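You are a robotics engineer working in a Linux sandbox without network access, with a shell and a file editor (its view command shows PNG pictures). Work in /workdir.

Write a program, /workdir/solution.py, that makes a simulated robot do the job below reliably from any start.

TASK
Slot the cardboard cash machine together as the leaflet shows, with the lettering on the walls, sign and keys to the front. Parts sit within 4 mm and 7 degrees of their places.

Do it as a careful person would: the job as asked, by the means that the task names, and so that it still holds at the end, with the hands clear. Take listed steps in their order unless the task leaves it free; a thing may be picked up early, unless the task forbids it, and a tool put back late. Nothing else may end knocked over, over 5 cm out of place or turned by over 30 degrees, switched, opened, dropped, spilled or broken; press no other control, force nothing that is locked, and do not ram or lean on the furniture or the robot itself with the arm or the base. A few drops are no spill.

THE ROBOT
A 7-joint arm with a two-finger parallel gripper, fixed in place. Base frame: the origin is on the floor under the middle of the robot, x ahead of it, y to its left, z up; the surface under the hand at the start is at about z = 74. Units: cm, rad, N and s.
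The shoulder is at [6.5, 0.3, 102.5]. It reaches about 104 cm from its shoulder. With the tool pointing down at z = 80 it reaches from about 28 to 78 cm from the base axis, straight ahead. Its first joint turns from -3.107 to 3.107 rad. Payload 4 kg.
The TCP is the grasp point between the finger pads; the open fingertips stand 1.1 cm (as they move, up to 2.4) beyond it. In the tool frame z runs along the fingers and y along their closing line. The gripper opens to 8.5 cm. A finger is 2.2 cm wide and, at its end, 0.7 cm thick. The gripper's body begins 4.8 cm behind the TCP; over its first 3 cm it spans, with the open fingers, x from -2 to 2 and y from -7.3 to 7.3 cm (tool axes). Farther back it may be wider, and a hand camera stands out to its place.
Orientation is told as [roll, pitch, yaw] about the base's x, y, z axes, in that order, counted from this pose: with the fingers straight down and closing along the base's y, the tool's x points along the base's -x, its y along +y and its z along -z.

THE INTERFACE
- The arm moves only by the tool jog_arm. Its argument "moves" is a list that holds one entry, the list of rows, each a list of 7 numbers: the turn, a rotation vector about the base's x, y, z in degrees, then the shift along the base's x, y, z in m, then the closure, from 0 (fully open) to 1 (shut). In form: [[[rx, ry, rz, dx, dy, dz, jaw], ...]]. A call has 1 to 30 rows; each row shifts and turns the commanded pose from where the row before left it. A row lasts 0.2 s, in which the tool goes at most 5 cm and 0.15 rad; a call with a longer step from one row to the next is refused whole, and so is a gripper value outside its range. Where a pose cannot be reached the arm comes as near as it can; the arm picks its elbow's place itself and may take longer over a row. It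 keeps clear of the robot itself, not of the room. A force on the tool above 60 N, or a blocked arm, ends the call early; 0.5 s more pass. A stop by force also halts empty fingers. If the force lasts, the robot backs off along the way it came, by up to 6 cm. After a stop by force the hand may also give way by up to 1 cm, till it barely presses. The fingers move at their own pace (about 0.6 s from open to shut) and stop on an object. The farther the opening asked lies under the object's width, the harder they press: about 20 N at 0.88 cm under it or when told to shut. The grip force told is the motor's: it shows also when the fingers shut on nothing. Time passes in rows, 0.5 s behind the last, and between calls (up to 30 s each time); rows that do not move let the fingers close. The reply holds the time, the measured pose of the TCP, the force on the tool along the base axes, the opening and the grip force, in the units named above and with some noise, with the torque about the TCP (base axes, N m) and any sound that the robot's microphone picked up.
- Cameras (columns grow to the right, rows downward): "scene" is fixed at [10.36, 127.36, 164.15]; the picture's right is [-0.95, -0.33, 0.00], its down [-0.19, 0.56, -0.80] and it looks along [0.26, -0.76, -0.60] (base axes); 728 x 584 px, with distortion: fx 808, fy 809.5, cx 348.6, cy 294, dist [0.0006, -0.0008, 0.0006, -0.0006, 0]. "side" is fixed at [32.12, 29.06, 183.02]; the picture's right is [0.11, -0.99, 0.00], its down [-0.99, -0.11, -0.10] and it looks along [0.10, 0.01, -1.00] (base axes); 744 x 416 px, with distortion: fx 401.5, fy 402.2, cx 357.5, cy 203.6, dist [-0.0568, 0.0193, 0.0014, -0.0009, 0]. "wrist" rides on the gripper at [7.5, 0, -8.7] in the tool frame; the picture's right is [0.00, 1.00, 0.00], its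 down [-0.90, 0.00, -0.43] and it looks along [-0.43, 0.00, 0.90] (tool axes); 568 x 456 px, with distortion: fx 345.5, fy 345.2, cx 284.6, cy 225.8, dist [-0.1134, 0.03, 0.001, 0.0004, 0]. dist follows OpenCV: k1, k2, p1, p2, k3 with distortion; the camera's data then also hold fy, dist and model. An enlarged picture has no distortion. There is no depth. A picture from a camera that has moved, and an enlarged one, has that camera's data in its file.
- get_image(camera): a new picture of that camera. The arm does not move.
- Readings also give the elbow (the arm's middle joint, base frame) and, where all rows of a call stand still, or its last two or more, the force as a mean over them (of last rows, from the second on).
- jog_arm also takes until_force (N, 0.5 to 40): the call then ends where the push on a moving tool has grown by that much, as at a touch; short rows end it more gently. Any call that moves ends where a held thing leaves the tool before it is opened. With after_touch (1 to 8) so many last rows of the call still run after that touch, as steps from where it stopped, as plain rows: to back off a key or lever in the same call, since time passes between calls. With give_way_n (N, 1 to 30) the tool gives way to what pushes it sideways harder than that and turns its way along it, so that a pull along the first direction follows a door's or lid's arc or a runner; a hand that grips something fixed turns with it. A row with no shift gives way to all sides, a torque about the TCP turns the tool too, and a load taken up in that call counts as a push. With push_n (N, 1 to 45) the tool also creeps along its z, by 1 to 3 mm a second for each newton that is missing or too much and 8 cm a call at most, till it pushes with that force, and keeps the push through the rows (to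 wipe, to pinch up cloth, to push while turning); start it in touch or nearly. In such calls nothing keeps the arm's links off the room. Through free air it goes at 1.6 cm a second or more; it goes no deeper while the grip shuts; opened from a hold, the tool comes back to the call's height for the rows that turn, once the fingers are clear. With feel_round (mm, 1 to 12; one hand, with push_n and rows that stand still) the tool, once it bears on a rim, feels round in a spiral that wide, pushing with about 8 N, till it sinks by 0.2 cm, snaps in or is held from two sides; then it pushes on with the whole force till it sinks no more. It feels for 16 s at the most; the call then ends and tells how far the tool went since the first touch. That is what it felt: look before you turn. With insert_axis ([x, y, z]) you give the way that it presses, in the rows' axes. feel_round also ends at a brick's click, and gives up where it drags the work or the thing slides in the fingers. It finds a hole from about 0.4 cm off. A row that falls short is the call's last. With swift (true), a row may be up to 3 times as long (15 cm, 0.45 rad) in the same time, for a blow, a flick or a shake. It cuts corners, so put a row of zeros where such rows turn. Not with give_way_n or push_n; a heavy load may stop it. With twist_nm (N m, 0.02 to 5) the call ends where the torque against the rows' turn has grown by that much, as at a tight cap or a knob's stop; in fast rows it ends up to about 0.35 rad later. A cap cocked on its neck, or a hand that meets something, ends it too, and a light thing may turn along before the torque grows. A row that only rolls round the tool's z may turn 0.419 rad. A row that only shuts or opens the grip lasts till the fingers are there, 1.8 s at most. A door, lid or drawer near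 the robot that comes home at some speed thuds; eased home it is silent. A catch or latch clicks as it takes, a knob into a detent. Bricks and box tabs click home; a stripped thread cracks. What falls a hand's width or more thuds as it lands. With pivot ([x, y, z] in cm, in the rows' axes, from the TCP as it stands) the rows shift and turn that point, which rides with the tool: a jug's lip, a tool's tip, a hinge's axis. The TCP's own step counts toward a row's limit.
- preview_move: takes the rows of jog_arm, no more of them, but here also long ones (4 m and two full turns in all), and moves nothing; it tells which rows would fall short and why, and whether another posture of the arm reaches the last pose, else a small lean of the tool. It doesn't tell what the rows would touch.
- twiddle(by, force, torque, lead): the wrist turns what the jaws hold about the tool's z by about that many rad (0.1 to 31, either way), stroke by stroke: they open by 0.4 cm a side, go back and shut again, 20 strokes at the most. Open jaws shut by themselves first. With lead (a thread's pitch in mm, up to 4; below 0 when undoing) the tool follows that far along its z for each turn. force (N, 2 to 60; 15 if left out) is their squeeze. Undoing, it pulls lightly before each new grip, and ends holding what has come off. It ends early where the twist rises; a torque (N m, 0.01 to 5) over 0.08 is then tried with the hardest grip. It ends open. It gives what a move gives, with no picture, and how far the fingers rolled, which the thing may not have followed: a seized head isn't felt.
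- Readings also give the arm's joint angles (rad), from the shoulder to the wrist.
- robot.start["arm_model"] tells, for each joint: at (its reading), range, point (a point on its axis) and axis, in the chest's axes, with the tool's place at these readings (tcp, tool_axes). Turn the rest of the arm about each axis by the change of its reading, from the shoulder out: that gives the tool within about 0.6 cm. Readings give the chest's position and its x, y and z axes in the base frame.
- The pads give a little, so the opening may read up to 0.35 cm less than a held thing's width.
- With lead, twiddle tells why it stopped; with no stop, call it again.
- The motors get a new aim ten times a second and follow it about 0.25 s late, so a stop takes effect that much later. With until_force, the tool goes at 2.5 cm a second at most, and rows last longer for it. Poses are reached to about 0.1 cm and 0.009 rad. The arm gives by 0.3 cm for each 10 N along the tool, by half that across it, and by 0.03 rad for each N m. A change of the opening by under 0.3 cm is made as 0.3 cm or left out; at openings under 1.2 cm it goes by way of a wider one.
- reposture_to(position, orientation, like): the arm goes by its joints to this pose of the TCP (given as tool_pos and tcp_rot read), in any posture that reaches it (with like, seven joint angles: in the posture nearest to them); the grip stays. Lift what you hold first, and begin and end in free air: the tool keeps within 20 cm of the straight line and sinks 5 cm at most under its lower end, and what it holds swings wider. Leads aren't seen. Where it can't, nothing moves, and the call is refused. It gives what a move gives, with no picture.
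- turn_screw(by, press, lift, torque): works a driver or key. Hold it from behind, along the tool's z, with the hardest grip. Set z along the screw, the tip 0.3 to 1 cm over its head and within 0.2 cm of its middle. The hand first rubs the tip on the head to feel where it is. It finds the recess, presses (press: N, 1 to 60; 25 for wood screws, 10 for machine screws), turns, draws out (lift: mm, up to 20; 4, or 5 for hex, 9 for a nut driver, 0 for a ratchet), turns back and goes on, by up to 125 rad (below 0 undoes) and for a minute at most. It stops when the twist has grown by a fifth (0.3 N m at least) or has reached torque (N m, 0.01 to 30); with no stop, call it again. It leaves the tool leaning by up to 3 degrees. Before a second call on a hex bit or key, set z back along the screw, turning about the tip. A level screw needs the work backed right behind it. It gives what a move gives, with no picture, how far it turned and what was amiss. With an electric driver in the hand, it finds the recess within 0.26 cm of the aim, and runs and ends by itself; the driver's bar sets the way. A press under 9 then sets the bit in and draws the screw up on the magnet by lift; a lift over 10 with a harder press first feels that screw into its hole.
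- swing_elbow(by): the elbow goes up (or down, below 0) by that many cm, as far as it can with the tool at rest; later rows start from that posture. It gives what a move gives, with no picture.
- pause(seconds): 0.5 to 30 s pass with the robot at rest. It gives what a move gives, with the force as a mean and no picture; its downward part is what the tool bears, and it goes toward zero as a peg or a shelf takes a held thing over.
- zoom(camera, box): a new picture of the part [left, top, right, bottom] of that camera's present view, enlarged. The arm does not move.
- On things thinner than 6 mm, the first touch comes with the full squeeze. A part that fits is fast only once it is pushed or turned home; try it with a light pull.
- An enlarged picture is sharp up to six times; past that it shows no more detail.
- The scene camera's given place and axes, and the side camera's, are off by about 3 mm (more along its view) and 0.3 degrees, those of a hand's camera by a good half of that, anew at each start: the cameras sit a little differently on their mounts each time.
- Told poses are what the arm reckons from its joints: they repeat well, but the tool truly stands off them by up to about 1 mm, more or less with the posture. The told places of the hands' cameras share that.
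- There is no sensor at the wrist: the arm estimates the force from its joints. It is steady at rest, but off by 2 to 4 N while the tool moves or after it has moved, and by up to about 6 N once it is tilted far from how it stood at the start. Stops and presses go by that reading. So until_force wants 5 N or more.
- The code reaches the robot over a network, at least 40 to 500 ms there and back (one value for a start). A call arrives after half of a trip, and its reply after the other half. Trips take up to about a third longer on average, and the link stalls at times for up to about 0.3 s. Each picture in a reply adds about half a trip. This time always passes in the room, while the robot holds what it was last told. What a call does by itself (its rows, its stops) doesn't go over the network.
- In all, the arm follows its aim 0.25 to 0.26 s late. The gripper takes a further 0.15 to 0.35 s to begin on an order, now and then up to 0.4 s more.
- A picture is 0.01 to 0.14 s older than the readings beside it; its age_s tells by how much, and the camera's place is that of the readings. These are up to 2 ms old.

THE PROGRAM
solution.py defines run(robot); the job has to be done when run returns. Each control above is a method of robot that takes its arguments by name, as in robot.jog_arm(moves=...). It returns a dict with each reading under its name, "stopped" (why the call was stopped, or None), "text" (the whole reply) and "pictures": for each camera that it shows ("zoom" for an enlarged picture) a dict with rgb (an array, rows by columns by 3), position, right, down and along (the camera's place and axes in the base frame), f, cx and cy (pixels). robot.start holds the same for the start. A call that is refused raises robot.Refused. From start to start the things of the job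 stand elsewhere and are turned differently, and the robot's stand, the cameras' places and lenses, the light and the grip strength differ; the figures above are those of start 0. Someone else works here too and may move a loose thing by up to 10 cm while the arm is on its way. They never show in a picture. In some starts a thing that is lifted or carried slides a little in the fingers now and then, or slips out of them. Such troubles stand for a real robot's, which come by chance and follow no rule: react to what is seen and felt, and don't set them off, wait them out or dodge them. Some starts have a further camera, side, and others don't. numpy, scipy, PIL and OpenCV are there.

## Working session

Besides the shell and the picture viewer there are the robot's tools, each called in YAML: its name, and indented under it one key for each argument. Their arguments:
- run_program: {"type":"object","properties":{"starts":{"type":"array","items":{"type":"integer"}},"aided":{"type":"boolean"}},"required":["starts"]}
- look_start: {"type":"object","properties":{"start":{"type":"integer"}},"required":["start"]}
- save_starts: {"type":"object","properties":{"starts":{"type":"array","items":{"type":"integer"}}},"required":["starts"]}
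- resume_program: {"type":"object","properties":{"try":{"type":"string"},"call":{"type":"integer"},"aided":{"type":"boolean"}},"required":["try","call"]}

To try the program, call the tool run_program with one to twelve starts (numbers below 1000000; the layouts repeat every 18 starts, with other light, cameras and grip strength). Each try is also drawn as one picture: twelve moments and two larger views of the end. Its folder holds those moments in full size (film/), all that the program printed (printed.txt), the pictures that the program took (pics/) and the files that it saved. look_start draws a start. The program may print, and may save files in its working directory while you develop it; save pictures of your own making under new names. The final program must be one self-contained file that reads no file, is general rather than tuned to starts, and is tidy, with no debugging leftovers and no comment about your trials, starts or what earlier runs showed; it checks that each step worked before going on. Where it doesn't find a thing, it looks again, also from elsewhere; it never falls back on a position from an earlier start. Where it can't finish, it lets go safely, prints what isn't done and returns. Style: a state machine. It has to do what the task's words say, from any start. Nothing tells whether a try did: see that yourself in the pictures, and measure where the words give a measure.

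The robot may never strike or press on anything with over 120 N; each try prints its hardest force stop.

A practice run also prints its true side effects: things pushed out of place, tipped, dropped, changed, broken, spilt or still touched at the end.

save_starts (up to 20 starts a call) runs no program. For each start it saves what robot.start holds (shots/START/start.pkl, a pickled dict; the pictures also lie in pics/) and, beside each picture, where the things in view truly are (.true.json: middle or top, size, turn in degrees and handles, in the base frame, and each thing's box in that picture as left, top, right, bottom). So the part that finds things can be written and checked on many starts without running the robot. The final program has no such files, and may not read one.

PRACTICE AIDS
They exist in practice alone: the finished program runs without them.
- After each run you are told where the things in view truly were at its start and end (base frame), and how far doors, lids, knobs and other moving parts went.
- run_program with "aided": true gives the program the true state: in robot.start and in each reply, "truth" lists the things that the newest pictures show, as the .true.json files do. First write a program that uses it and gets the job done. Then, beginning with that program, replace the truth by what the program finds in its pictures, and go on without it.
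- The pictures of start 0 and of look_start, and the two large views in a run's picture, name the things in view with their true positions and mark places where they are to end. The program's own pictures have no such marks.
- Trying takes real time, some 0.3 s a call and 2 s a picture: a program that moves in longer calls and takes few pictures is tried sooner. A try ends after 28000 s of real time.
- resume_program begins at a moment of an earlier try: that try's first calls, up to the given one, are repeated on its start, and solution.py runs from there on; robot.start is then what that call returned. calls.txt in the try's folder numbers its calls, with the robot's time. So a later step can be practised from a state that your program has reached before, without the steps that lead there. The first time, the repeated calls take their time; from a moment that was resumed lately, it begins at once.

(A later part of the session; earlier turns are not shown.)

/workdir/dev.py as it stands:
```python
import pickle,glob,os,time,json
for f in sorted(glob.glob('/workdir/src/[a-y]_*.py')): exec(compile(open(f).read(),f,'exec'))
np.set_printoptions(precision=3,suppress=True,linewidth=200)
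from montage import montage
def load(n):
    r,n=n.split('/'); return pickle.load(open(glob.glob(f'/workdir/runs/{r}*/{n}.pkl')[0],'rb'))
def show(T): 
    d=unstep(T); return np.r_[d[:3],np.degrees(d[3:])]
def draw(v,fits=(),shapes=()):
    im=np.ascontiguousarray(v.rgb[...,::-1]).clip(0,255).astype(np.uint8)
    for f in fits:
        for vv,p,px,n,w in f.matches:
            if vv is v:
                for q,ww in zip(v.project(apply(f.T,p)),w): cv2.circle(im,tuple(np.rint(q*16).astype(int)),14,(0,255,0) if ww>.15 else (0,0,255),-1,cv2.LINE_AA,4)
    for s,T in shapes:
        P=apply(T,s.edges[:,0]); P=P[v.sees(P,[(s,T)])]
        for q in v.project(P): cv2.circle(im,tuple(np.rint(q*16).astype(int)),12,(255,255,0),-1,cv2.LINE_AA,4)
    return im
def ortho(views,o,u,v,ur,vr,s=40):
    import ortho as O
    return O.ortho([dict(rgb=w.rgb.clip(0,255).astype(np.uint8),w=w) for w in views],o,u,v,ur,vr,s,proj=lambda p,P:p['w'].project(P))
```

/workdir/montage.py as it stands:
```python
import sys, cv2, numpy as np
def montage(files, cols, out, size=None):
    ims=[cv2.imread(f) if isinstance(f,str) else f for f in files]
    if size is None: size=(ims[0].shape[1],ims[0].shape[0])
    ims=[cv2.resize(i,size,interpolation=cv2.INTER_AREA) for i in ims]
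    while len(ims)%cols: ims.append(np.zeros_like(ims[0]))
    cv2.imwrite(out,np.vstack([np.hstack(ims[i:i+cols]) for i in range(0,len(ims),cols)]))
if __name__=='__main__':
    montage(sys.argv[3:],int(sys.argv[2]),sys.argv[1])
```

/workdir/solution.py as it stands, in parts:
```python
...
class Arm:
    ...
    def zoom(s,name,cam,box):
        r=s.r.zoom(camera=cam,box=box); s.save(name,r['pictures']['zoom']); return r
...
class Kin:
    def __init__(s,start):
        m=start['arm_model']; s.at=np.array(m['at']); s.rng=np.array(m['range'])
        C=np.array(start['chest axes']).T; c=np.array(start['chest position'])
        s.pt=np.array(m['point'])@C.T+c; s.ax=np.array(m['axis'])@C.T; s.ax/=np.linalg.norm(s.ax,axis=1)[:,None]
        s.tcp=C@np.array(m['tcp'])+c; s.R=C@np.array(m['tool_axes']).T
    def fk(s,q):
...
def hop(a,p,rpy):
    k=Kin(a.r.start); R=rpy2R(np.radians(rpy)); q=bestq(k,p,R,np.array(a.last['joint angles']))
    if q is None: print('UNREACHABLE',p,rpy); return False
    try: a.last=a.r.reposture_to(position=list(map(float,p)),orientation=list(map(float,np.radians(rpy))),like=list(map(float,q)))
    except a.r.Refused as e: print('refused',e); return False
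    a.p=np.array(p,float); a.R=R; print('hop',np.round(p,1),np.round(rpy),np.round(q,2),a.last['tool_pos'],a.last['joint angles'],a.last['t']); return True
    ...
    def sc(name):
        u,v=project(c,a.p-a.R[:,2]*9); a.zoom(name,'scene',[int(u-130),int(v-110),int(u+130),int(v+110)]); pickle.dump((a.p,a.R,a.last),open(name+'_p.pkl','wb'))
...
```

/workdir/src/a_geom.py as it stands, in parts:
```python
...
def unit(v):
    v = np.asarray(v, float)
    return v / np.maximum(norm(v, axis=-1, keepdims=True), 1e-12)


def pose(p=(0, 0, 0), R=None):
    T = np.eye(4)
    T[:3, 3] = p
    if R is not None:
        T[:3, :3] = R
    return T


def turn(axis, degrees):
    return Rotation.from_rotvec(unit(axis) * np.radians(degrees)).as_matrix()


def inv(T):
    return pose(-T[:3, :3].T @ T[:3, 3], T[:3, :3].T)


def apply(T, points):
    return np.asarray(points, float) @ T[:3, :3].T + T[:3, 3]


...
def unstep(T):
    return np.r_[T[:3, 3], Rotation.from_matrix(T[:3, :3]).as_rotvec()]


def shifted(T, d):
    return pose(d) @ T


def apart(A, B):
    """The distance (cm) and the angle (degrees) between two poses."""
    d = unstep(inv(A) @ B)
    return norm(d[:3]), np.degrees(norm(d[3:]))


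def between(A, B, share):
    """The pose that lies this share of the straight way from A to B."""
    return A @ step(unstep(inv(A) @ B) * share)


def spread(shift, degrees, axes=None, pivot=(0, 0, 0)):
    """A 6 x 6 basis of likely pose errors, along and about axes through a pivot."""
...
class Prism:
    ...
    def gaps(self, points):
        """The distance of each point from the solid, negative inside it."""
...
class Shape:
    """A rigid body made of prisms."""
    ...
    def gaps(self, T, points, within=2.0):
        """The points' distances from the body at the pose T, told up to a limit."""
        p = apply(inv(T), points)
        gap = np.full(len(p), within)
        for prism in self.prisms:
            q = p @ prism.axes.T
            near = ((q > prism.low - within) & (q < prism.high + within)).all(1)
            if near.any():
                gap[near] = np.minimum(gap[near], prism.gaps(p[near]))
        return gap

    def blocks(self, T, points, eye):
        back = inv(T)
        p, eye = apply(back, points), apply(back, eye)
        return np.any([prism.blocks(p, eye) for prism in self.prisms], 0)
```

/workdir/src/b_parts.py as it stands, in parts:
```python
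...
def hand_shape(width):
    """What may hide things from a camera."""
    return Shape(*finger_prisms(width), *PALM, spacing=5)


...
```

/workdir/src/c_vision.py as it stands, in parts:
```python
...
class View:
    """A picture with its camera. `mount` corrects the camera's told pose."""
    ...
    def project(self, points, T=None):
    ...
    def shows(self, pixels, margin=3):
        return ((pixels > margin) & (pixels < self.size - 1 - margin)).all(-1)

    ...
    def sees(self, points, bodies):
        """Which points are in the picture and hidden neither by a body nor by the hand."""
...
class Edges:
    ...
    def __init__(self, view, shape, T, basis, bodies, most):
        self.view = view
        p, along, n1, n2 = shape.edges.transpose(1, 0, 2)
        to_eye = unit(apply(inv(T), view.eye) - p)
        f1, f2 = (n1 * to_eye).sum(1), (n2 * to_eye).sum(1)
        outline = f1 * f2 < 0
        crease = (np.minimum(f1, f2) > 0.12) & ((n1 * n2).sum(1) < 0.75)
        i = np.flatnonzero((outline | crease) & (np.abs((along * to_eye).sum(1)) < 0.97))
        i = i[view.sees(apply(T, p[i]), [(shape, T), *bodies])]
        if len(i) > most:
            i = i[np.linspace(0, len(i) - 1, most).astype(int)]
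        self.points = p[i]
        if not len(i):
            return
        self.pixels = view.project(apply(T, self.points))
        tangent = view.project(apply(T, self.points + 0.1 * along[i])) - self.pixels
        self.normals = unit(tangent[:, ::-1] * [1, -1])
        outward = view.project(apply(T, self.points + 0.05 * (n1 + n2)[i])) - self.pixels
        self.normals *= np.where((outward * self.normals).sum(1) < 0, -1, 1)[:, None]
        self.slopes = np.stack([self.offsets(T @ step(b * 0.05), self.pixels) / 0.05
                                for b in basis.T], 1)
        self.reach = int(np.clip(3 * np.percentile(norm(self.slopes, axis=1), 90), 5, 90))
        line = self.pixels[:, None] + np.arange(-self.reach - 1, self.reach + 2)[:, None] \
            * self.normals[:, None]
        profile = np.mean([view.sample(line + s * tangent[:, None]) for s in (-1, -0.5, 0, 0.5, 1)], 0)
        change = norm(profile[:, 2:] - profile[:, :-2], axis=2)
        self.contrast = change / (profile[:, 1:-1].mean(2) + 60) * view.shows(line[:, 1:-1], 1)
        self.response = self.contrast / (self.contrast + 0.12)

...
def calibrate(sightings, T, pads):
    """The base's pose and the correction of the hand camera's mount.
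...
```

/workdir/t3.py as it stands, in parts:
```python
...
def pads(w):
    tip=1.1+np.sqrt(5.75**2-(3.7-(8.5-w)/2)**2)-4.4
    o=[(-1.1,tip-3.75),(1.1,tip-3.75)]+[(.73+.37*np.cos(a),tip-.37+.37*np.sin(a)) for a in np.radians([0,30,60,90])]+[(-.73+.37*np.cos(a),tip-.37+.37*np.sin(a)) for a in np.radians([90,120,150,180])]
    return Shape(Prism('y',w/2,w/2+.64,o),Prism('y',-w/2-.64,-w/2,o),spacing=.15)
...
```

View /workdir/v/c6.png

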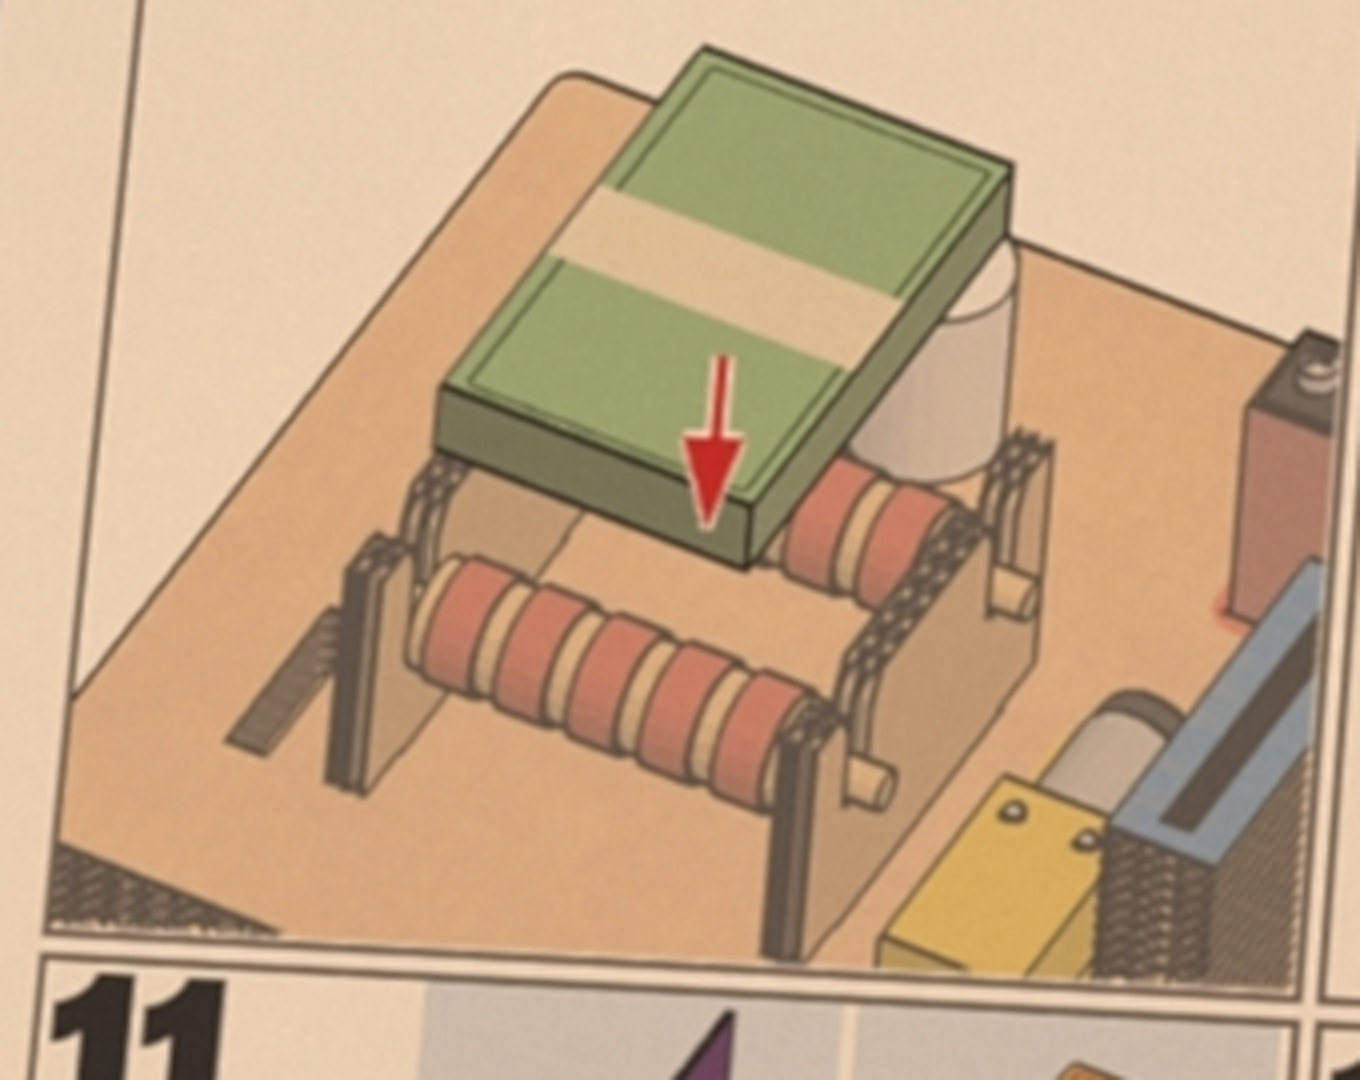

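View /workdir/v/c7.png

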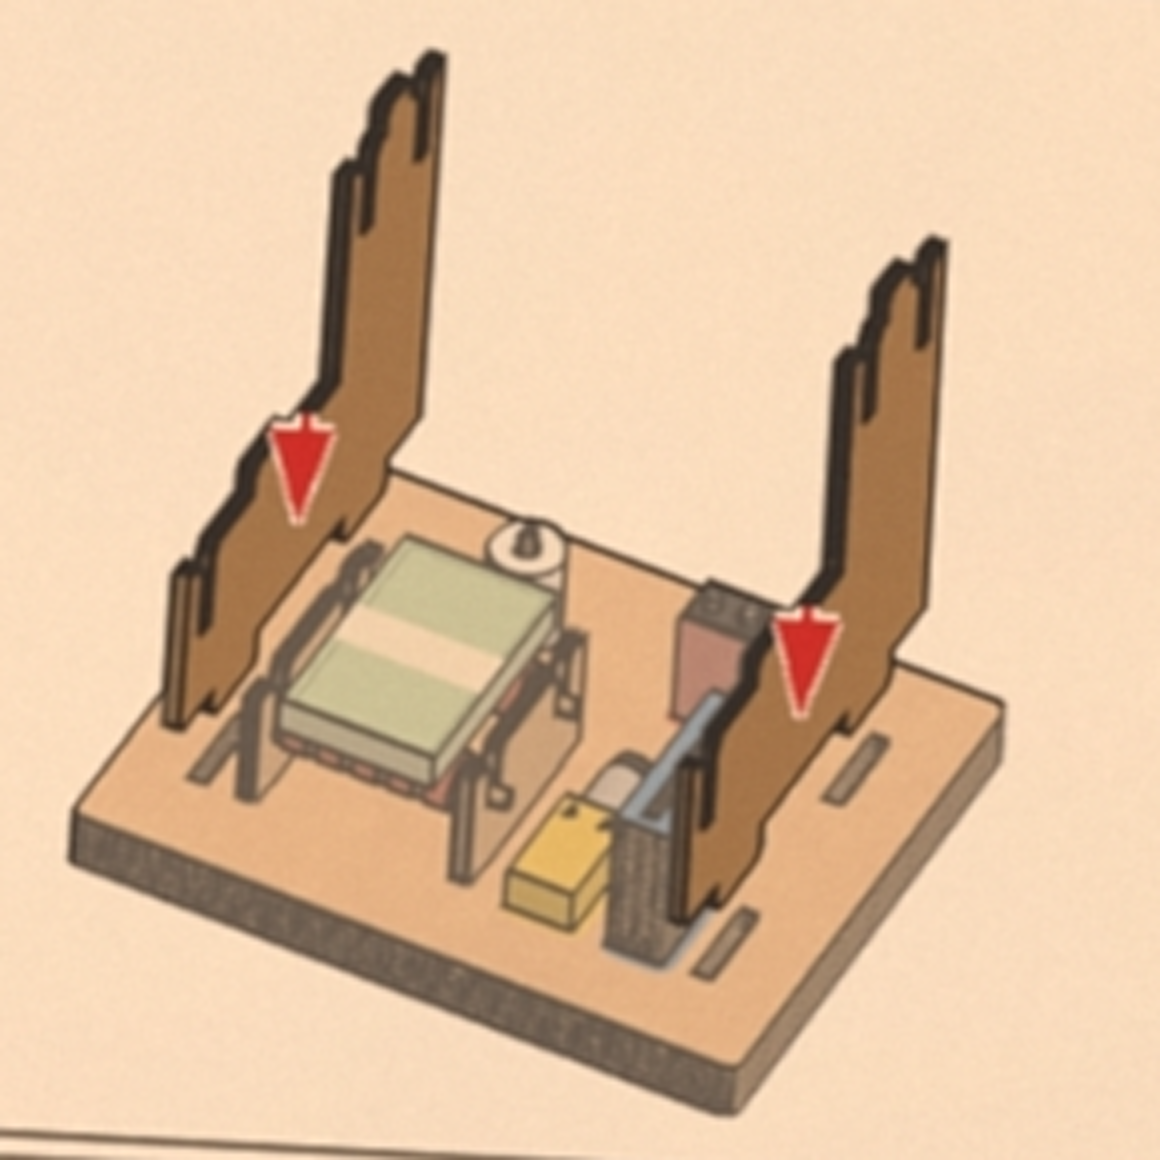

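```bash
cd /workdir; cat > t6.py <<'E'
import numpy as np
from scipy.optimize import least_squares
P=np.array([(-5.73,-8.175,0,690,975),(-5.73,-8.825,0,711,982),(-2.67,-8.825,0,760,913),(-2.67,-8.175,0,739,906),(2.67,-8.175,0,822,799),(2.67,-8.825,0,842,806),(5.73,-8.825,0,889,739),(5.73,-8.175,0,869,732),(-5.73,8.825,0,187,778),(-5.73,8.175,0,207,785),
(-5.85,-.15,0,448,878),(-5.85,-.75,0,467,885),(-5.85,-.15,4,456,762),(1.35,-.75,4,588,634),(1.35,-.75,0,581,738),(-5.85,7.1,0,235,795),(-5.85,6.5,0,254,802),(-5.85,7.1,4,244,685)])
def pr(m,Q):
    h=np.c_[Q,np.ones(len(Q))]@np.r_[m,1].reshape(3,4).T; return h[:,:2]/h[:,2:]
A=np.linalg.lstsq(np.c_[P[:,:3],np.ones(len(P))],P[:,3:],rcond=None)[0].T
r=least_squares(lambda m:np.r_[(pr(m,P[:,:3])-P[:,3:]).ravel(),m[8:]*300],np.r_[A.ravel(),0,0,0]); m=r.x; print(np.round(r.fun,1))
px=np.array([(281,701),(437,758),(559,592),(406,535),(435,790)]); C=np.array([(-4,2.6,.6),(-4,-2.6,.6),(4,-2.6,.6),(4,2.6,.6),(-4,-2.6,-.6)])
for z in (3.75,3.85,3.95):
    r=least_squares(lambda c:(pr(m,C+[c[0],c[1],z])-px).ravel(),[0,0]); print(z,r.x,np.round(r.fun,1))
# motor gearbox top, battery top, sleeve top
def solve(px,**k):
    free=[a for a in 'xyz' if a not in k]
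    f=lambda v:np.array([[k[a] if a in k else v[free.index(a)] for a in 'xyz']])
    r=least_squares(lambda v:(pr(m,f(v))-px).ravel(),np.zeros(len(free))); return f(r.x).round(2)
print('motor',solve((506,873),x=-5.92),solve((573,897),x=-5.92))
print('sleeve',solve((612,815),x=-5.92),solve((667,835),x=-5.92))
print('batt',solve((679,622),x=3.65))
print('roll',solve((527,548),x=4.8),'peg',solve((529,524),x=4.8))
print('axle',solve((503,800),y=-1.225),solve((572,709),y=-1.225))
E
python3 t6.py
```

```text
[ 1.2 -2.8  0.2 -2.  -0.2  1.6  1.   0.9  0.7 -2.9  0.3 -2.5 -0.8  2.6
 -0.3  2.4  1.1 -3.  -0.3 -2.7 -0.8  1.8 -2.   1.8 -1.2  3.7 -0.6 -4.2
  0.8  1.6  0.5  1.8 -1.3  1.6  1.8  0.4  1.   0.6  1. ]
3.75 [-2.10829892  3.09431735] [ 1.4 -4.7 -4.6 -4.2  1.6  4.7  7.   7.3 -5.  -2.4]
3.85 [-2.21754031  3.03937352] [ 1.3 -4.7 -4.6 -4.2  1.6  4.7  7.   7.3 -5.  -2.4]
3.95 [-2.32678169  2.98442969] [ 1.3 -4.7 -4.6 -4.2  1.6  4.7  7.   7.3 -5.  -2.3]
motor [[-5.92 -2.1   1.07]] [[-5.92 -4.34  1.14]]
sleeve [[-5.92 -5.48  4.44]] [[-5.92 -7.31  4.48]]
batt [[ 3.65 -2.71  3.42]]
roll [[4.8  3.19 3.05]] peg [[4.8  3.17 3.97]]
axle [[-4.65 -1.23  2.35]] [[-0.37 -1.23  2.53]]
```

```bash
cd /workdir; python3 -c "
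from dev import *
p=load('006/loose_z0'); print({k:v for k,v in p.items() if k!='rgb'})
p=load('006/loose'); print({k:v for k,v in p.items() if k!='rgb'})
for i in range(18):
    s=pickle.load(open(f'shots/{i}/start.pkl','rb')); w=View(s['pictures']['wrist']); sc=View(s['pictures']['scene'])
    T=pose(s['tool_pos'],Rotation.from_euler('xyz',s['tcp_rot']).as_matrix()@np.diag([-1,1,-1.]))
    print(i,show(inv(T)@w.told),w.size,w.f,sc.eye,sc.size,sc.f[0],list(s['pictures']), s['tool_pos'])
"; cat runs/007_start0/printed.txt | head -40;  python3 -c "
from montage import montage
montage(['shots/%d/pics/000_scene.png'%i for i in range(18)],5,'v/all.png',(400,320))"
```

```text
{'position': array([ 29.2 ,  19.89, 102.74]), 'right': array([-0.   ,  1.   ,  0.002]), 'down': array([0.985, 0.   , 0.171]), 'along': array([ 0.171,  0.002, -0.985]), 'f': 1923.8, 'cx': -124.4, 'cy': 197.3, 'age_s': 0.032}
{'position': array([ 29.2 ,  19.89, 102.74]), 'right': array([-0.   ,  1.   ,  0.002]), 'down': array([0.985, 0.   , 0.171]), 'along': array([ 0.171,  0.002, -0.985]), 'f': 345.5, 'cx': 284.6, 'cy': 225.8, 'fy': 345.2, 'dist': array([-0.113,  0.03 ,  0.001,  0.   ,  0.   ]), 'model': 'radial', 'age_s': 0.046}
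0 [  7.502  -0.09   -8.815 -19.968 -20.02   88.428] [568 456] [345.5 345.2] [ 10.36 127.36 164.15] [728 584] 808.0 ['scene', 'wrist', 'side'] [43.63, -1.43, 105.82]
1 [  7.613  -0.077  -8.795 -19.924 -20.075  88.411] [568 456] [345.5 345.2] [  5.74 -37.3  149.38] [728 584] 674.0 ['scene', 'wrist', 'side'] [34.87, 30.03, 99.1]
2 [  7.631   0.064  -8.837 -19.93  -20.051  88.558] [568 456] [345.5 345.2] [-38.1  118.56 204.69] [728 584] 808.0 ['scene', 'wrist', 'side'] [46.0, -0.97, 105.32]
3 [  7.62    0.04   -8.79  -20.144 -19.916  88.44 ] [568 456] [345.5 345.2] [ 23.18 -44.3  151.15] [728 584] 617.7 ['scene', 'wrist', 'side'] [42.24, 18.22, 108.2]
4 [  7.65   -0.02   -8.82  -19.972 -19.917  88.327] [568 456] [345.5 345.2] [-18.26  82.76 139.64] [728 584] 769.3 ['scene', 'wrist', 'side'] [44.65, 30.99, 99.28]
5 [  7.413  -0.075  -8.805 -19.951 -19.861  88.487] [568 456] [345.5 345.2] [ 13.93  83.23 163.86] [728 584] 567.3 ['scene', 'wrist', 'side'] [38.96, 22.35, 107.4]
6 [  7.592   0.04   -8.815 -19.984 -19.952  88.385] [568 456] [345.5 345.2] [-23.32 107.12 161.44] [728 584] 808.0 ['scene', 'wrist', 'side'] [51.78, -16.59, 99.78]
7 [  7.552   0.083  -8.785 -19.852 -20.008  88.354] [568 456] [345.5 345.2] [ -6.92  79.39 187.72] [728 584] 808.0 ['scene', 'wrist', 'side'] [48.19, -16.55, 99.11]
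8 [  7.56    0.1    -8.8   -19.937 -20.029  88.427] [568 456] [345.5 345.2] [ 34.47  96.96 154.4 ] [728 584] 546.8 ['scene', 'wrist', 'side'] [48.26, 25.01, 101.11]
9 [  7.37   -0.035  -8.81  -20.007 -20.011  88.462] [568 456] [345.5 345.2] [ -0.72 118.01 169.87] [728 584] 808.0 ['scene', 'wrist', 'side'] [47.47, -9.45, 106.57]
10 [  7.4    -0.03   -8.81  -20.008 -19.989  88.363] [568 456] [345.5 345.2] [ 13.14 -28.95 154.61] [728 584] 638.7 ['scene', 'wrist', 'side'] [19.43, 41.67, 104.25]
11 [  7.56    0.09   -8.81  -20.009 -19.959  88.237] [568 456] [345.5 345.2] [ 19.32 102.76 147.17] [728 584] 607.3 ['scene', 'wrist', 'side'] [37.15, 22.28, 106.81]
12 [  7.392   0.04   -8.805 -20.085 -19.983  88.344] [568 456] [345.5 345.2] [ -7.97 104.83 172.26] [728 584] 808.0 ['scene', 'wrist', 'side'] [48.26, 2.82, 109.46]
13 [  7.45   -0.06   -8.79  -20.015 -19.959  88.245] [568 456] [345.5 345.2] [ 23.1  -21.97 164.21] [728 584] 594.4 ['scene', 'wrist', 'side'] [28.85, 42.07, 101.14]
14 [  7.62    0.02   -8.8   -20.042 -19.968  88.426] [568 456] [345.5 345.2] [ 65.27  16.33 164.98] [728 584] 535.5 ['scene', 'wrist', 'side'] [-4.58, -44.99, 99.77]
15 [  7.53   -0.115  -8.79  -20.021 -19.987  88.311] [568 456] [345.5 345.2] [  3.6   62.79 158.7 ] [728 584] 608.1 ['scene', 'wrist', 'side'] [51.69, -16.8, 100.16]
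16 [  7.43    0.09   -8.78  -19.976 -19.985  88.35 ] [568 456] [345.5 345.2] [  4.82  81.32 148.66] [728 584] 639.7 ['scene', 'wrist', 'side'] [43.59, -18.89, 108.58]
17 [  7.59    0.13   -8.81  -20.03  -19.956  88.386] [568 456] [345.5 345.2] [ 23.93  86.94 195.66] [728 584] 751.9 ['scene', 'wrist', 'side'] [40.49, -21.81, 109.12]
go [ 44.   0. 112.] None -> [43.94, -0.05, 112.03] [0.0, -0.002, 0.0] None []
hop [45 28 95] [0 0 0] [ 0.54  0.49 -0.13  1.53  0.07  1.12  2.46] [44.97, 27.98, 94.98] [0.538, 0.494, -0.126, 1.531, 0.066, 1.122, 2.463] 5.9
sc_0 [44.97, 27.98, 94.98] [0.0, 0.0, -0.002] 8.51
go [45. 28. 95.] None -> [44.98, 27.97, 95.01] [-0.002, 0.0, -0.002] None []
Traceback (most recent call last):
  File "solution.py", line 99, in run
    a.go(a.p,jaw=j); r=a.shot(f'f{i+1}'); print(j,r['gripper_width'],r['grip_force'],r['t'])
                                                  ~^^^^^^^^^^^^^^^^^
KeyError: 'gripper_width'
```

View /workdir/v/all.png

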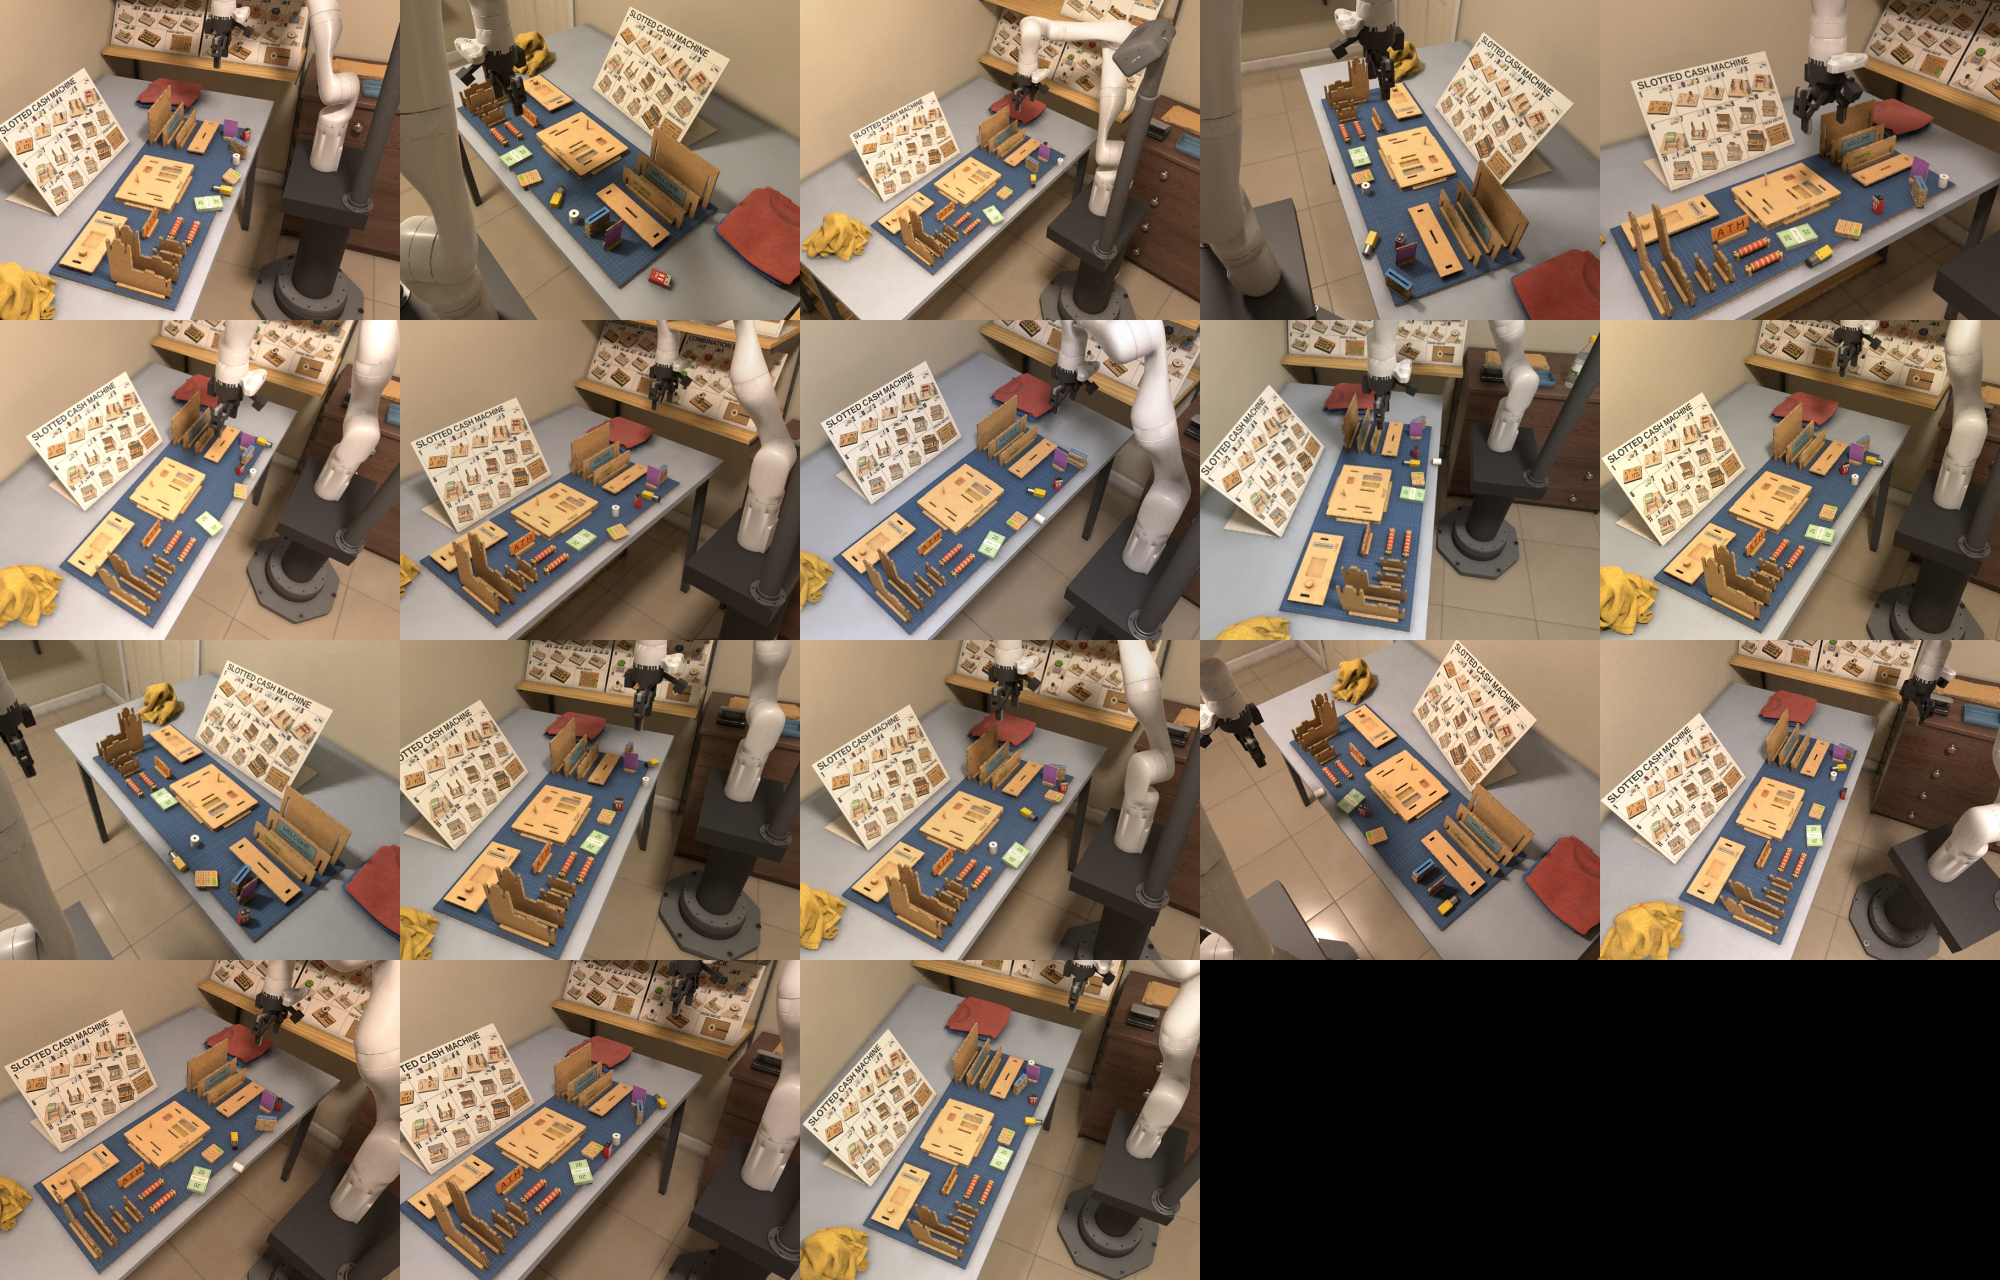

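```bash
cd /workdir; python3 - <<'E'
import re
s=open('src/a_geom.py').read()
s=s.replace('''    def blocks(self, T, points, eye):
        back = inv(T)
        p, eye = apply(back, points), apply(back, eye)
        return np.any([prism.blocks(p, eye) for prism in self.prisms], 0)
''','''    def blocks(self, T, points, eye):
        back = inv(T)
        p, eye = apply(back, points), apply(back, eye)
        lowest, highest = np.minimum(p.min(0), eye), np.maximum(p.max(0), eye)
        if (lowest > self.high).any() or (highest < self.low).any():
            return np.zeros(len(p), bool)
        return np.any([prism.blocks(p, eye) for prism in self.prisms], 0)


class Group:
    """Several bodies, each a shape with its pose, taken as one."""

    def __init__(self, bodies):
        self.bodies = list(bodies)
        self.edges = np.vstack([shape.edges @ T[:3, :3].T + np.outer([1, 0, 0, 0], T[:3, 3])
                                for shape, T in self.bodies])

    def blocks(self, T, points, eye):
        return np.any([shape.blocks(T @ at, points, eye) for shape, at in self.bodies], 0)
''')
s=s.replace('''        gap = np.full(len(p), within)
        for prism in self.prisms:
            q = p @ prism.axes.T
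            near = ((q > prism.low - within) & (q < prism.high + within)).all(1)
            if near.any():
                gap[near] = np.minimum(gap[near], prism.gaps(p[near]))
        return gap
''','''        gap = np.full(len(p), within)
        close = np.flatnonzero(((p > self.low - within) & (p < self.high + within)).all(1))
        for prism in self.prisms if len(close) else ():
            q = p[close] @ prism.axes.T
            near = close[((q > prism.low - within) & (q < prism.high + within)).all(1)]
            if len(near):
                gap[near] = np.minimum(gap[near], prism.gaps(p[near]))
        return gap
''')
open('src/a_geom.py','w').write(s)
s=open('src/c_vision.py').read()
s=s.replace('''        i = i[view.sees(apply(T, p[i]), [(shape, T), *bodies])]
        if len(i) > most:
            i = i[np.linspace(0, len(i) - 1, most).astype(int)]
''','''        i = thinned(i[view.shows(view.project(apply(T, p[i])))], 3 * most)
        i = thinned(i[view.sees(apply(T, p[i]), [(shape, T), *bodies])], most)
''')
open('src/c_vision.py','w').write(s)
s=open('src/a_geom.py').read()
s=s.replace('''def pose(p=''','''def thinned(rows, most):
    return rows[np.linspace(0, len(rows) - 1, most).astype(int)] if len(rows) > most else rows


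def pose(p=''',1)
open('src/a_geom.py','w').write(s)
E
python3 -c "
from dev import *
p=load('006/loose_z0'); print(list(p['right']),list(p['down']),list(p['position']))
for r,names in (('006',['sign','sign_z0','sign_z1','loose2','loose2_z1']),):
    pass
import json
for i in (0,1,4,10,14):
    t=json.load(open(f'shots/{i}/pics/000_scene.true.json'))
    print(i,[(x['name'],x['centre'],x['yaw'],x['tilt']) for x in t['things'] if x['name'] in('back wall','side wall','deck panel')])
"; cat t5.py | head -60
```

```text
[np.float64(-0.0004), np.float64(1.0), np.float64(0.0015)] [np.float64(0.9852), np.float64(0.0002), np.float64(0.1714)] [np.float64(29.2), np.float64(19.89), np.float64(102.74)]
0 [('side wall', [43.0, 67.5, 82.9], 0.0, 90), ('side wall', [43.0, 63.0, 82.9], 0.0, 90), ('back wall', [65.0, 0.0, 81.8], -90.0, 90), ('deck panel', [60.8, 57.5, 77.0], -90.0, 0)]
1 [('side wall', [43.0, 67.5, 82.9], 0.0, 90), ('side wall', [43.0, 63.0, 82.9], 0.0, 90), ('back wall', [65.0, 0.0, 81.8], -90.0, 90), ('deck panel', [60.8, 57.5, 77.0], -90.0, 0)]
4 [('side wall', [43.0, 72.5, 82.9], 0.0, 90), ('side wall', [43.0, 68.0, 82.9], 0.0, 90), ('back wall', [65.0, 5.0, 81.8], -90.0, 90), ('deck panel', [60.8, 62.5, 77.0], -90.0, 0)]
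10 [('side wall', [53.0, 67.5, 82.9], 0.0, 90), ('side wall', [53.0, 63.0, 82.9], 0.0, 90), ('back wall', [75.0, 0.0, 81.8], -90.0, 90), ('deck panel', [70.8, 57.5, 77.0], -90.0, 0)]
14 [('side wall', [67.5, -7.4, 82.9], -45.0, 90), ('side wall', [64.3, -10.6, 82.9], -45.0, 90), ('back wall', [35.3, -70.7, 81.8], -135.0, 90), ('deck panel', [73.1, -27.1, 77.0], -135.0, 0)]
from dev import *
T0,m=pickle.load(open('cal1.pkl','rb'))
V=lambda *n:[View(load(k),m) for k in n]
def scan(label,mk,vals,guess,basis,vs):
    out=[]
    for a in vals:
        f=Fit(mk(a),guess,basis,vs); out.append((round(float(np.concatenate([m[4] for m in f.matches]).mean()),3),a,show(f.T).round(2)))
    print(label,max(out,key=lambda o:o[0]),[o[0] for o in out])
ims=[]
def t(S,g,b,*n):
    vs=V(*n); f=Fit(S,g,b,vs); print(n,show(f.T),round(f.support,2),f.count); ims.append(draw(vs[0],[f])); return f
sp=spread(.3,1)
t(DECK,pose((60.8,57.5,76.3)),sp,'006/deck_z1','006/deck_z0')
t(DECK,pose((60.8,57.5,76.3)),sp,'006/deck2_z1','006/deck2_z0')
t(CARD,pose((40,-3.5,78.5)),spread(.5,1),'005/roof_z2','006/loose2','005/walls','006/loose2_z1')
t(SIGN,pose((48.8,48,77.07)),spread(.4,1),'006/roll_z2','006/sign_z0')
t(MOTOR,pose((34.4,25.8,75.75)),spread(.2,2),'006/loose_z0')
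t(BATTERY,pose((34,-4.7,77.2),turn(Z,-33)),spread(.2,2),'006/loose2_z1')
t(SLEEVE,pose((34.4,4.8,77.5),turn(Z,-29)),spread(.2,2),'006/loose2_z0')
t(ROLLER,pose((42,46.5,76.3)),spread(.2,2),'006/sign_z1')
t(BASE,T0,sp,'005/base_z4','005/base_z0','005/base_z1','005/base_z2','005/base_z3')
montage(ims,3,'v/m1.png')
for g in ((55,29,76.6),):
  for P in ((-21.7,-40.5,MAT),(12.3,40.5,MAT)): pass
v=V('005/roof')[0]; print(v.onto([(174,96),(176,399),(400,93)],74.8)-[55,29,0]); v=V('006/deck')[0]; print(v.onto([(567-247,455-143)],74.8)-[55,29,0])
```

```bash
cd /workdir; cat > src/d_arm.py <<'E'


# ----------------------------------------------------------------------------
# The arm
# ----------------------------------------------------------------------------

DOWN = np.diag([-1.0, 1.0, -1.0])


class Setback(Exception):
    """A step did not work as planned."""


class Chain:
    """The arm's kinematics, from the model that the robot tells."""

    def __init__(self, start):
        model = start['arm_model']
        chest = pose(start['chest position'], np.array(start['chest axes']).T)
        self.at, self.range = np.array(model['at']), np.array(model['range'])
        self.points = apply(chest, model['point'])
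        self.axes = unit(np.array(model['axis']) @ chest[:3, :3].T)
        self.tool = chest @ pose(model['tcp'], Rotation.from_matrix(np.array(model['tool_axes']).T).as_matrix())
        self.shoulder = np.r_[self.points[0, :2], self.points[1, 2]]

    def forward(self, joints):
        """The tool's pose, and a point on each joint's axis with its direction."""
        T, points, axes = np.eye(4), [], []
        for p, a, R in zip(self.points, self.axes,
                           Rotation.from_rotvec(self.axes * (joints - self.at)[:, None]).as_matrix()):
            points.append(apply(T, p))
            axes.append(T[:3, :3] @ a)
            T = T @ pose(p - R @ p, R)
        return T @ self.tool, np.array(points), np.array(axes)

    def solve(self, goal, joints):
        """Joint angles near the given ones that reach the goal, or None."""
        for _ in range(80):
            T, points, axes = self.forward(joints)
            error = np.r_[(goal - T)[:3, 3] / 30, Rotation.from_matrix(goal[:3, :3] @ T[:3, :3].T).as_rotvec()]
            if norm(error) < 0.001:
                return joints
            J = np.vstack([np.cross(axes, T[:3, 3] - points).T / 30, axes.T])
            change = J.T @ np.linalg.solve(J @ J.T + 1e-4 * np.eye(6), error)
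            joints = np.clip(joints + change * min(1, 0.3 / np.abs(change).max()), *self.range.T)
        return None

    def upright(self, goal):
        """A posture for the goal with the elbow up and the joints clear of their stops."""
        heading = np.arctan2(*(goal[:2, 3] - self.shoulder[:2])[::-1])
        found = [self.solve(goal, np.array([heading + e / 2, 0.6, e, 1.2, -e / 2, 1.2, last]))
                 for e in (0, 0.5, -0.5) for last in (-2, 0, 2)]
        return min((q for q in found if q is not None), default=None, key=lambda q: abs(q[2]) + 0.2 * abs(q[4])
                   - 4 * min(0.3, np.minimum(q - self.range[:, 0], self.range[:, 1] - q).min()))


class Arm:
    """Moves the tool through poses, and keeps the latest readings."""

    def __init__(self, robot):
        self.robot, self.chain, self.jaw = robot, Chain(robot.start), 0.0
        self.note(robot.start)
        self.aim = self.tool

    def note(self, reply):
        self.tool = pose(reply['tool_pos'], Rotation.from_euler('xyz', reply['tcp_rot']).as_matrix() @ DOWN)
        self.joints = np.array(reply['joint angles'])
        self.width, self.force = reply['gripper_width'], np.array(reply['contact_force'])

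    def rows(self, poses, stride, radians):
        rows, last = [], self.aim
        for T in poses:
            shift = (T - last)[:3, 3]
            rotation = Rotation.from_matrix(T[:3, :3] @ last[:3, :3].T).as_rotvec()
            n = max(1, int(np.ceil(max(norm(shift) / stride, norm(rotation) / radians))))
            rows += [np.r_[np.degrees(rotation) / n, shift / 100 / n, self.jaw].tolist()] * n
            last = T
        return rows

    def move(self, *poses, stride=4.0, **options):
        """Go through the poses. Tells whether the arm came to the last one unhindered."""
        rows = self.rows(poses, stride, 0.13)
        for i in range(0, len(rows), 30):
            reply = self.robot.jog_arm(moves=[rows[i:i + 30]], **options)
            self.note(reply)
            if reply['stopped'] or 'out of reach' in reply['text']:
                self.aim = self.tool
                return False
        self.aim = poses[-1]
        return True

    def grip(self, width):
        """Open the fingers to this width; at 0 they shut on what is between them."""
        self.jaw = float(np.clip(1 - width / 8.55, 0, 1)) if width < OPEN else 0.0
        self.move(self.aim)

    def reposture(self, goal):
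        joints = self.chain.upright(goal)
        if joints is None:
            raise Setback('no posture reaches the goal')
        angles = Rotation.from_matrix(goal[:3, :3] @ DOWN).as_euler('xyz')
        self.note(self.robot.reposture_to(position=goal[:3, 3].tolist(), orientation=angles.tolist(),
                                          like=joints.tolist()))
        self.aim = goal if apart(goal, self.tool)[0] < 0.3 else self.tool


class Eyes:
    """Takes pictures, and keeps what is known of the cameras' true poses."""

    def __init__(self, robot, arm):
        self.robot, self.arm = robot, arm
        self.lenses = {name: View(robot.start['pictures'][name]) for name in ('wrist', 'scene')}
        self.mounts = {name: np.eye(4) for name in self.lenses}
        self.on_hand = inv(arm.tool) @ self.lenses['wrist'].told

    def camera(self, name, tool):
        return (tool @ self.on_hand if name == 'wrist' else self.lenses[name].told) @ self.mounts[name]

    def pixels(self, name, points, tool):
        return self.lenses[name].project(points, self.camera(name, tool))

    def look(self, name, points=None):
        """A view of a camera: whole, or enlarged round the points."""
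        if points is None:
            picture = self.robot.get_image(camera=name)['pictures'][name]
        else:
            size = self.lenses[name].size
            pixels = self.pixels(name, points, self.arm.tool).clip(0, size)
            low, high = pixels.min(0), pixels.max(0)
            half = size * np.clip(((high - low + 8) / size).max(), 1 / 6, 0.98) / 2
            middle = np.clip((low + high) / 2, half, size - half)
            box = np.rint(np.r_[middle - half, middle + half]).astype(int).tolist()
            picture = self.robot.zoom(camera=name, box=box)['pictures']['zoom']
        view = View(picture, self.mounts[name])
        if name == 'wrist':
            self.arm.tool = view.told @ inv(self.on_hand)
        view.hand = [(hand_shape(round(self.arm.width, 1)), self.arm.tool)]
        return view
E
cat > build.py <<'E'
import glob,sys
src=''.join(open(f).read() for f in sorted(glob.glob('/workdir/src/[a-y]_*.py')))
for f in sys.argv[1:]: src+='\n\n'+open(f).read()
open('/workdir/solution.py','w').write(src)
compile(src,'solution.py','exec'); print(len(src.splitlines()),'lines')
E
cat > x1.py <<'E'
import pickle,time
np.set_printoptions(precision=3,suppress=True,linewidth=200)
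def show(T):
    d=unstep(T); return np.r_[d[:3],np.degrees(d[3:])]
def err(A,B): return np.r_[(A-B)[:3,3],np.degrees(Rotation.from_matrix(A[:3,:3]@B[:3,:3].T).as_rotvec())]
def run(robot):
    a=Arm(robot); e=Eyes(robot,a)
    jog=robot.jog_arm
    def logged(**k):
        t=time.time(); r=jog(**k); print('   jog',len(k['moves'][0]),{x:k[x] for x in k if x!='moves'},r['t'],r['stopped'],r['tool_pos'],r['tcp_rot'],'F',r['contact_force'],'M',r['torque'],r['gripper_width'],r['grip_force'],round(time.time()-t,1),r['text'][r['text'].find('chest axes'):][75:] if 0 else '')
        if len(k)>1: print('      ',repr(r['text'][:400]))
        return r
    robot.jog_arm=logged
    P=lambda p,yaw=0:pose(p,turn(Z,yaw)@DOWN)
    a.reposture(P((45,28,100)))
    r=robot.preview_move(moves=[a.rows([P((45,28,100),-90),P((90,28,100),-90)],100,2)]); print(r)
    r=robot.preview_move(moves=[a.rows([P((45,28,100),90)],100,2)]); print(r)
    r=robot.preview_move(moves=[a.rows([P((45,28,90),-90)],100,2)]); print(r)
    K=pose((55,29,76.6)); sight=[]; pads=[]
    for yaw in (-180,-90,0):
        T=P((0,0,0),yaw); d=T[:3,:3]@unit([-.25,0,1]); T[:3,3]=K[:3,3]-27*d-T[:3,:3]@e.on_hand[:3,3]
        a.move(between(a.aim,T,.5) if yaw!=-180 else P((50,28,98),-90),T,T)
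        v=e.look('wrist',apply(K,BASE.corners)); f=Fit(BASE,K,spread(.5,1),[v],most=500); print(show(f.T),f.support,f.count); sight.append((v,f)); pickle.dump(v,open(f'v{yaw}.pkl','wb')) if 0 else cv2.imwrite(f'v{yaw}.png',v.rgb[...,::-1])
    for p in PADS.prisms:
        v=e.look('wrist',apply(a.tool,Shape(p).corners)); v.hand=[]; f=Fit(PADS,a.tool,spread(.3,.3,pivot=e.on_hand[:3,3]),[v]); pads.append((v,f,a.tool)); print(show(inv(a.tool)@f.T),f.support,f.count)
    K,e.mounts['wrist']=calibrate(sight,K,pads); print('K',show(K),'mount',show(e.mounts['wrist']))
    # pick the inner bearer
    B=K@pose((-15,25.3,MAT+2.55)); g=pose((0,0,2.6-2.0+tip(.6)),DOWN)
    a.grip(2.0); a.move(shifted(B@g,(0,-20,14)),shifted(B@g,(0,0,14)),shifted(B@g,(0,0,5)),shifted(B@g,(0,0,5)))
    v=e.look('wrist',apply(B,BEARER.corners)); f=Fit(BEARER,B,spread((.3,.2,.1),(2,.2,.5)),[v],[(FIXTURES,K)]); print('bearer',show(inv(K)@f.T),f.support,f.count); cv2.imwrite('pick.png',v.rgb[...,::-1])
    B=f.T; B=pose(B[:3,3],K[:3,:3]); a.move(B@g,B@g,stride=2); print(err(a.tool,B@g)); a.grip(0); a.move(a.aim); grip=inv(a.tool)@B
    goal=K@pose((-2.25,-.45,1.4))@inv(grip)
    a.move(shifted(a.aim,(0,0,8)),shifted(goal,(0,0,8)),shifted(goal,(0,0,2.2)),shifted(goal,(0,0,2.2)))
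    v=e.look('wrist',apply(K,[(-9,-7,0),(2,5,0),(-6,0,4)])); cv2.imwrite('hover.png',v.rgb[...,::-1])
    f=Fit(BASE,K,spread(.1,.15),[v],[(BEARER,a.tool@grip)],most=500); print('K local',show(inv(K)@f.T),f.support,f.count); K=f.T
    f=Fit(BEARER,a.tool@grip,spread((.1,.04,.1),(.2,.5,.2)),[v]); print('held',show(inv(a.tool@grip)@f.T),f.support,f.count)
    grip=inv(a.tool)@f.T; goal=K@pose((-2.25,-.45,1.4))@inv(grip); print('goal',goal[:3,3])
    for dy in (0,.03,-.03,.06,-.06,.1,-.1,.15,-.15,.25,-.25):
        G=shifted(goal,(0,dy,0))
        a.move(shifted(G,(0,0,2.6))); a.move(shifted(G,(0,0,1.45)),shifted(G,(0,0,1.45)),stride=.5); print('dy',dy,'above',err(a.tool,goal))
        a.move(shifted(G,(0,0,.5)),stride=.1,until_force=6); print('   down',err(a.tool,goal))
        a.move(shifted(a.aim,(0,0,1.2)),stride=.5)
    # pushing tests
    for kw in (dict(push_n=3),dict(push_n=8,feel_round=2)):
        G=shifted(goal,(0,.15,0))
        a.move(shifted(G,(0,0,2.6))); a.move(shifted(G,(0,0,1.25)),stride=.5)
        a.move(*[a.aim]*8,**kw); print('   push',err(a.tool,goal)); a.aim=a.tool
        if len(kw)==1:
            for k in range(3):
                a.move(shifted(a.aim,(0,-.1,0)),stride=.02,**kw); print('   slide',err(a.tool,goal)); a.aim=a.tool
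    v=e.look('scene',apply(K,BASE.corners)); cv2.imwrite('end.png',v.rgb[...,::-1])
    a.grip(2); a.move(shifted(a.aim,(0,0,8)))
E
python3 build.py x1.py
```

```text
766 lines
```

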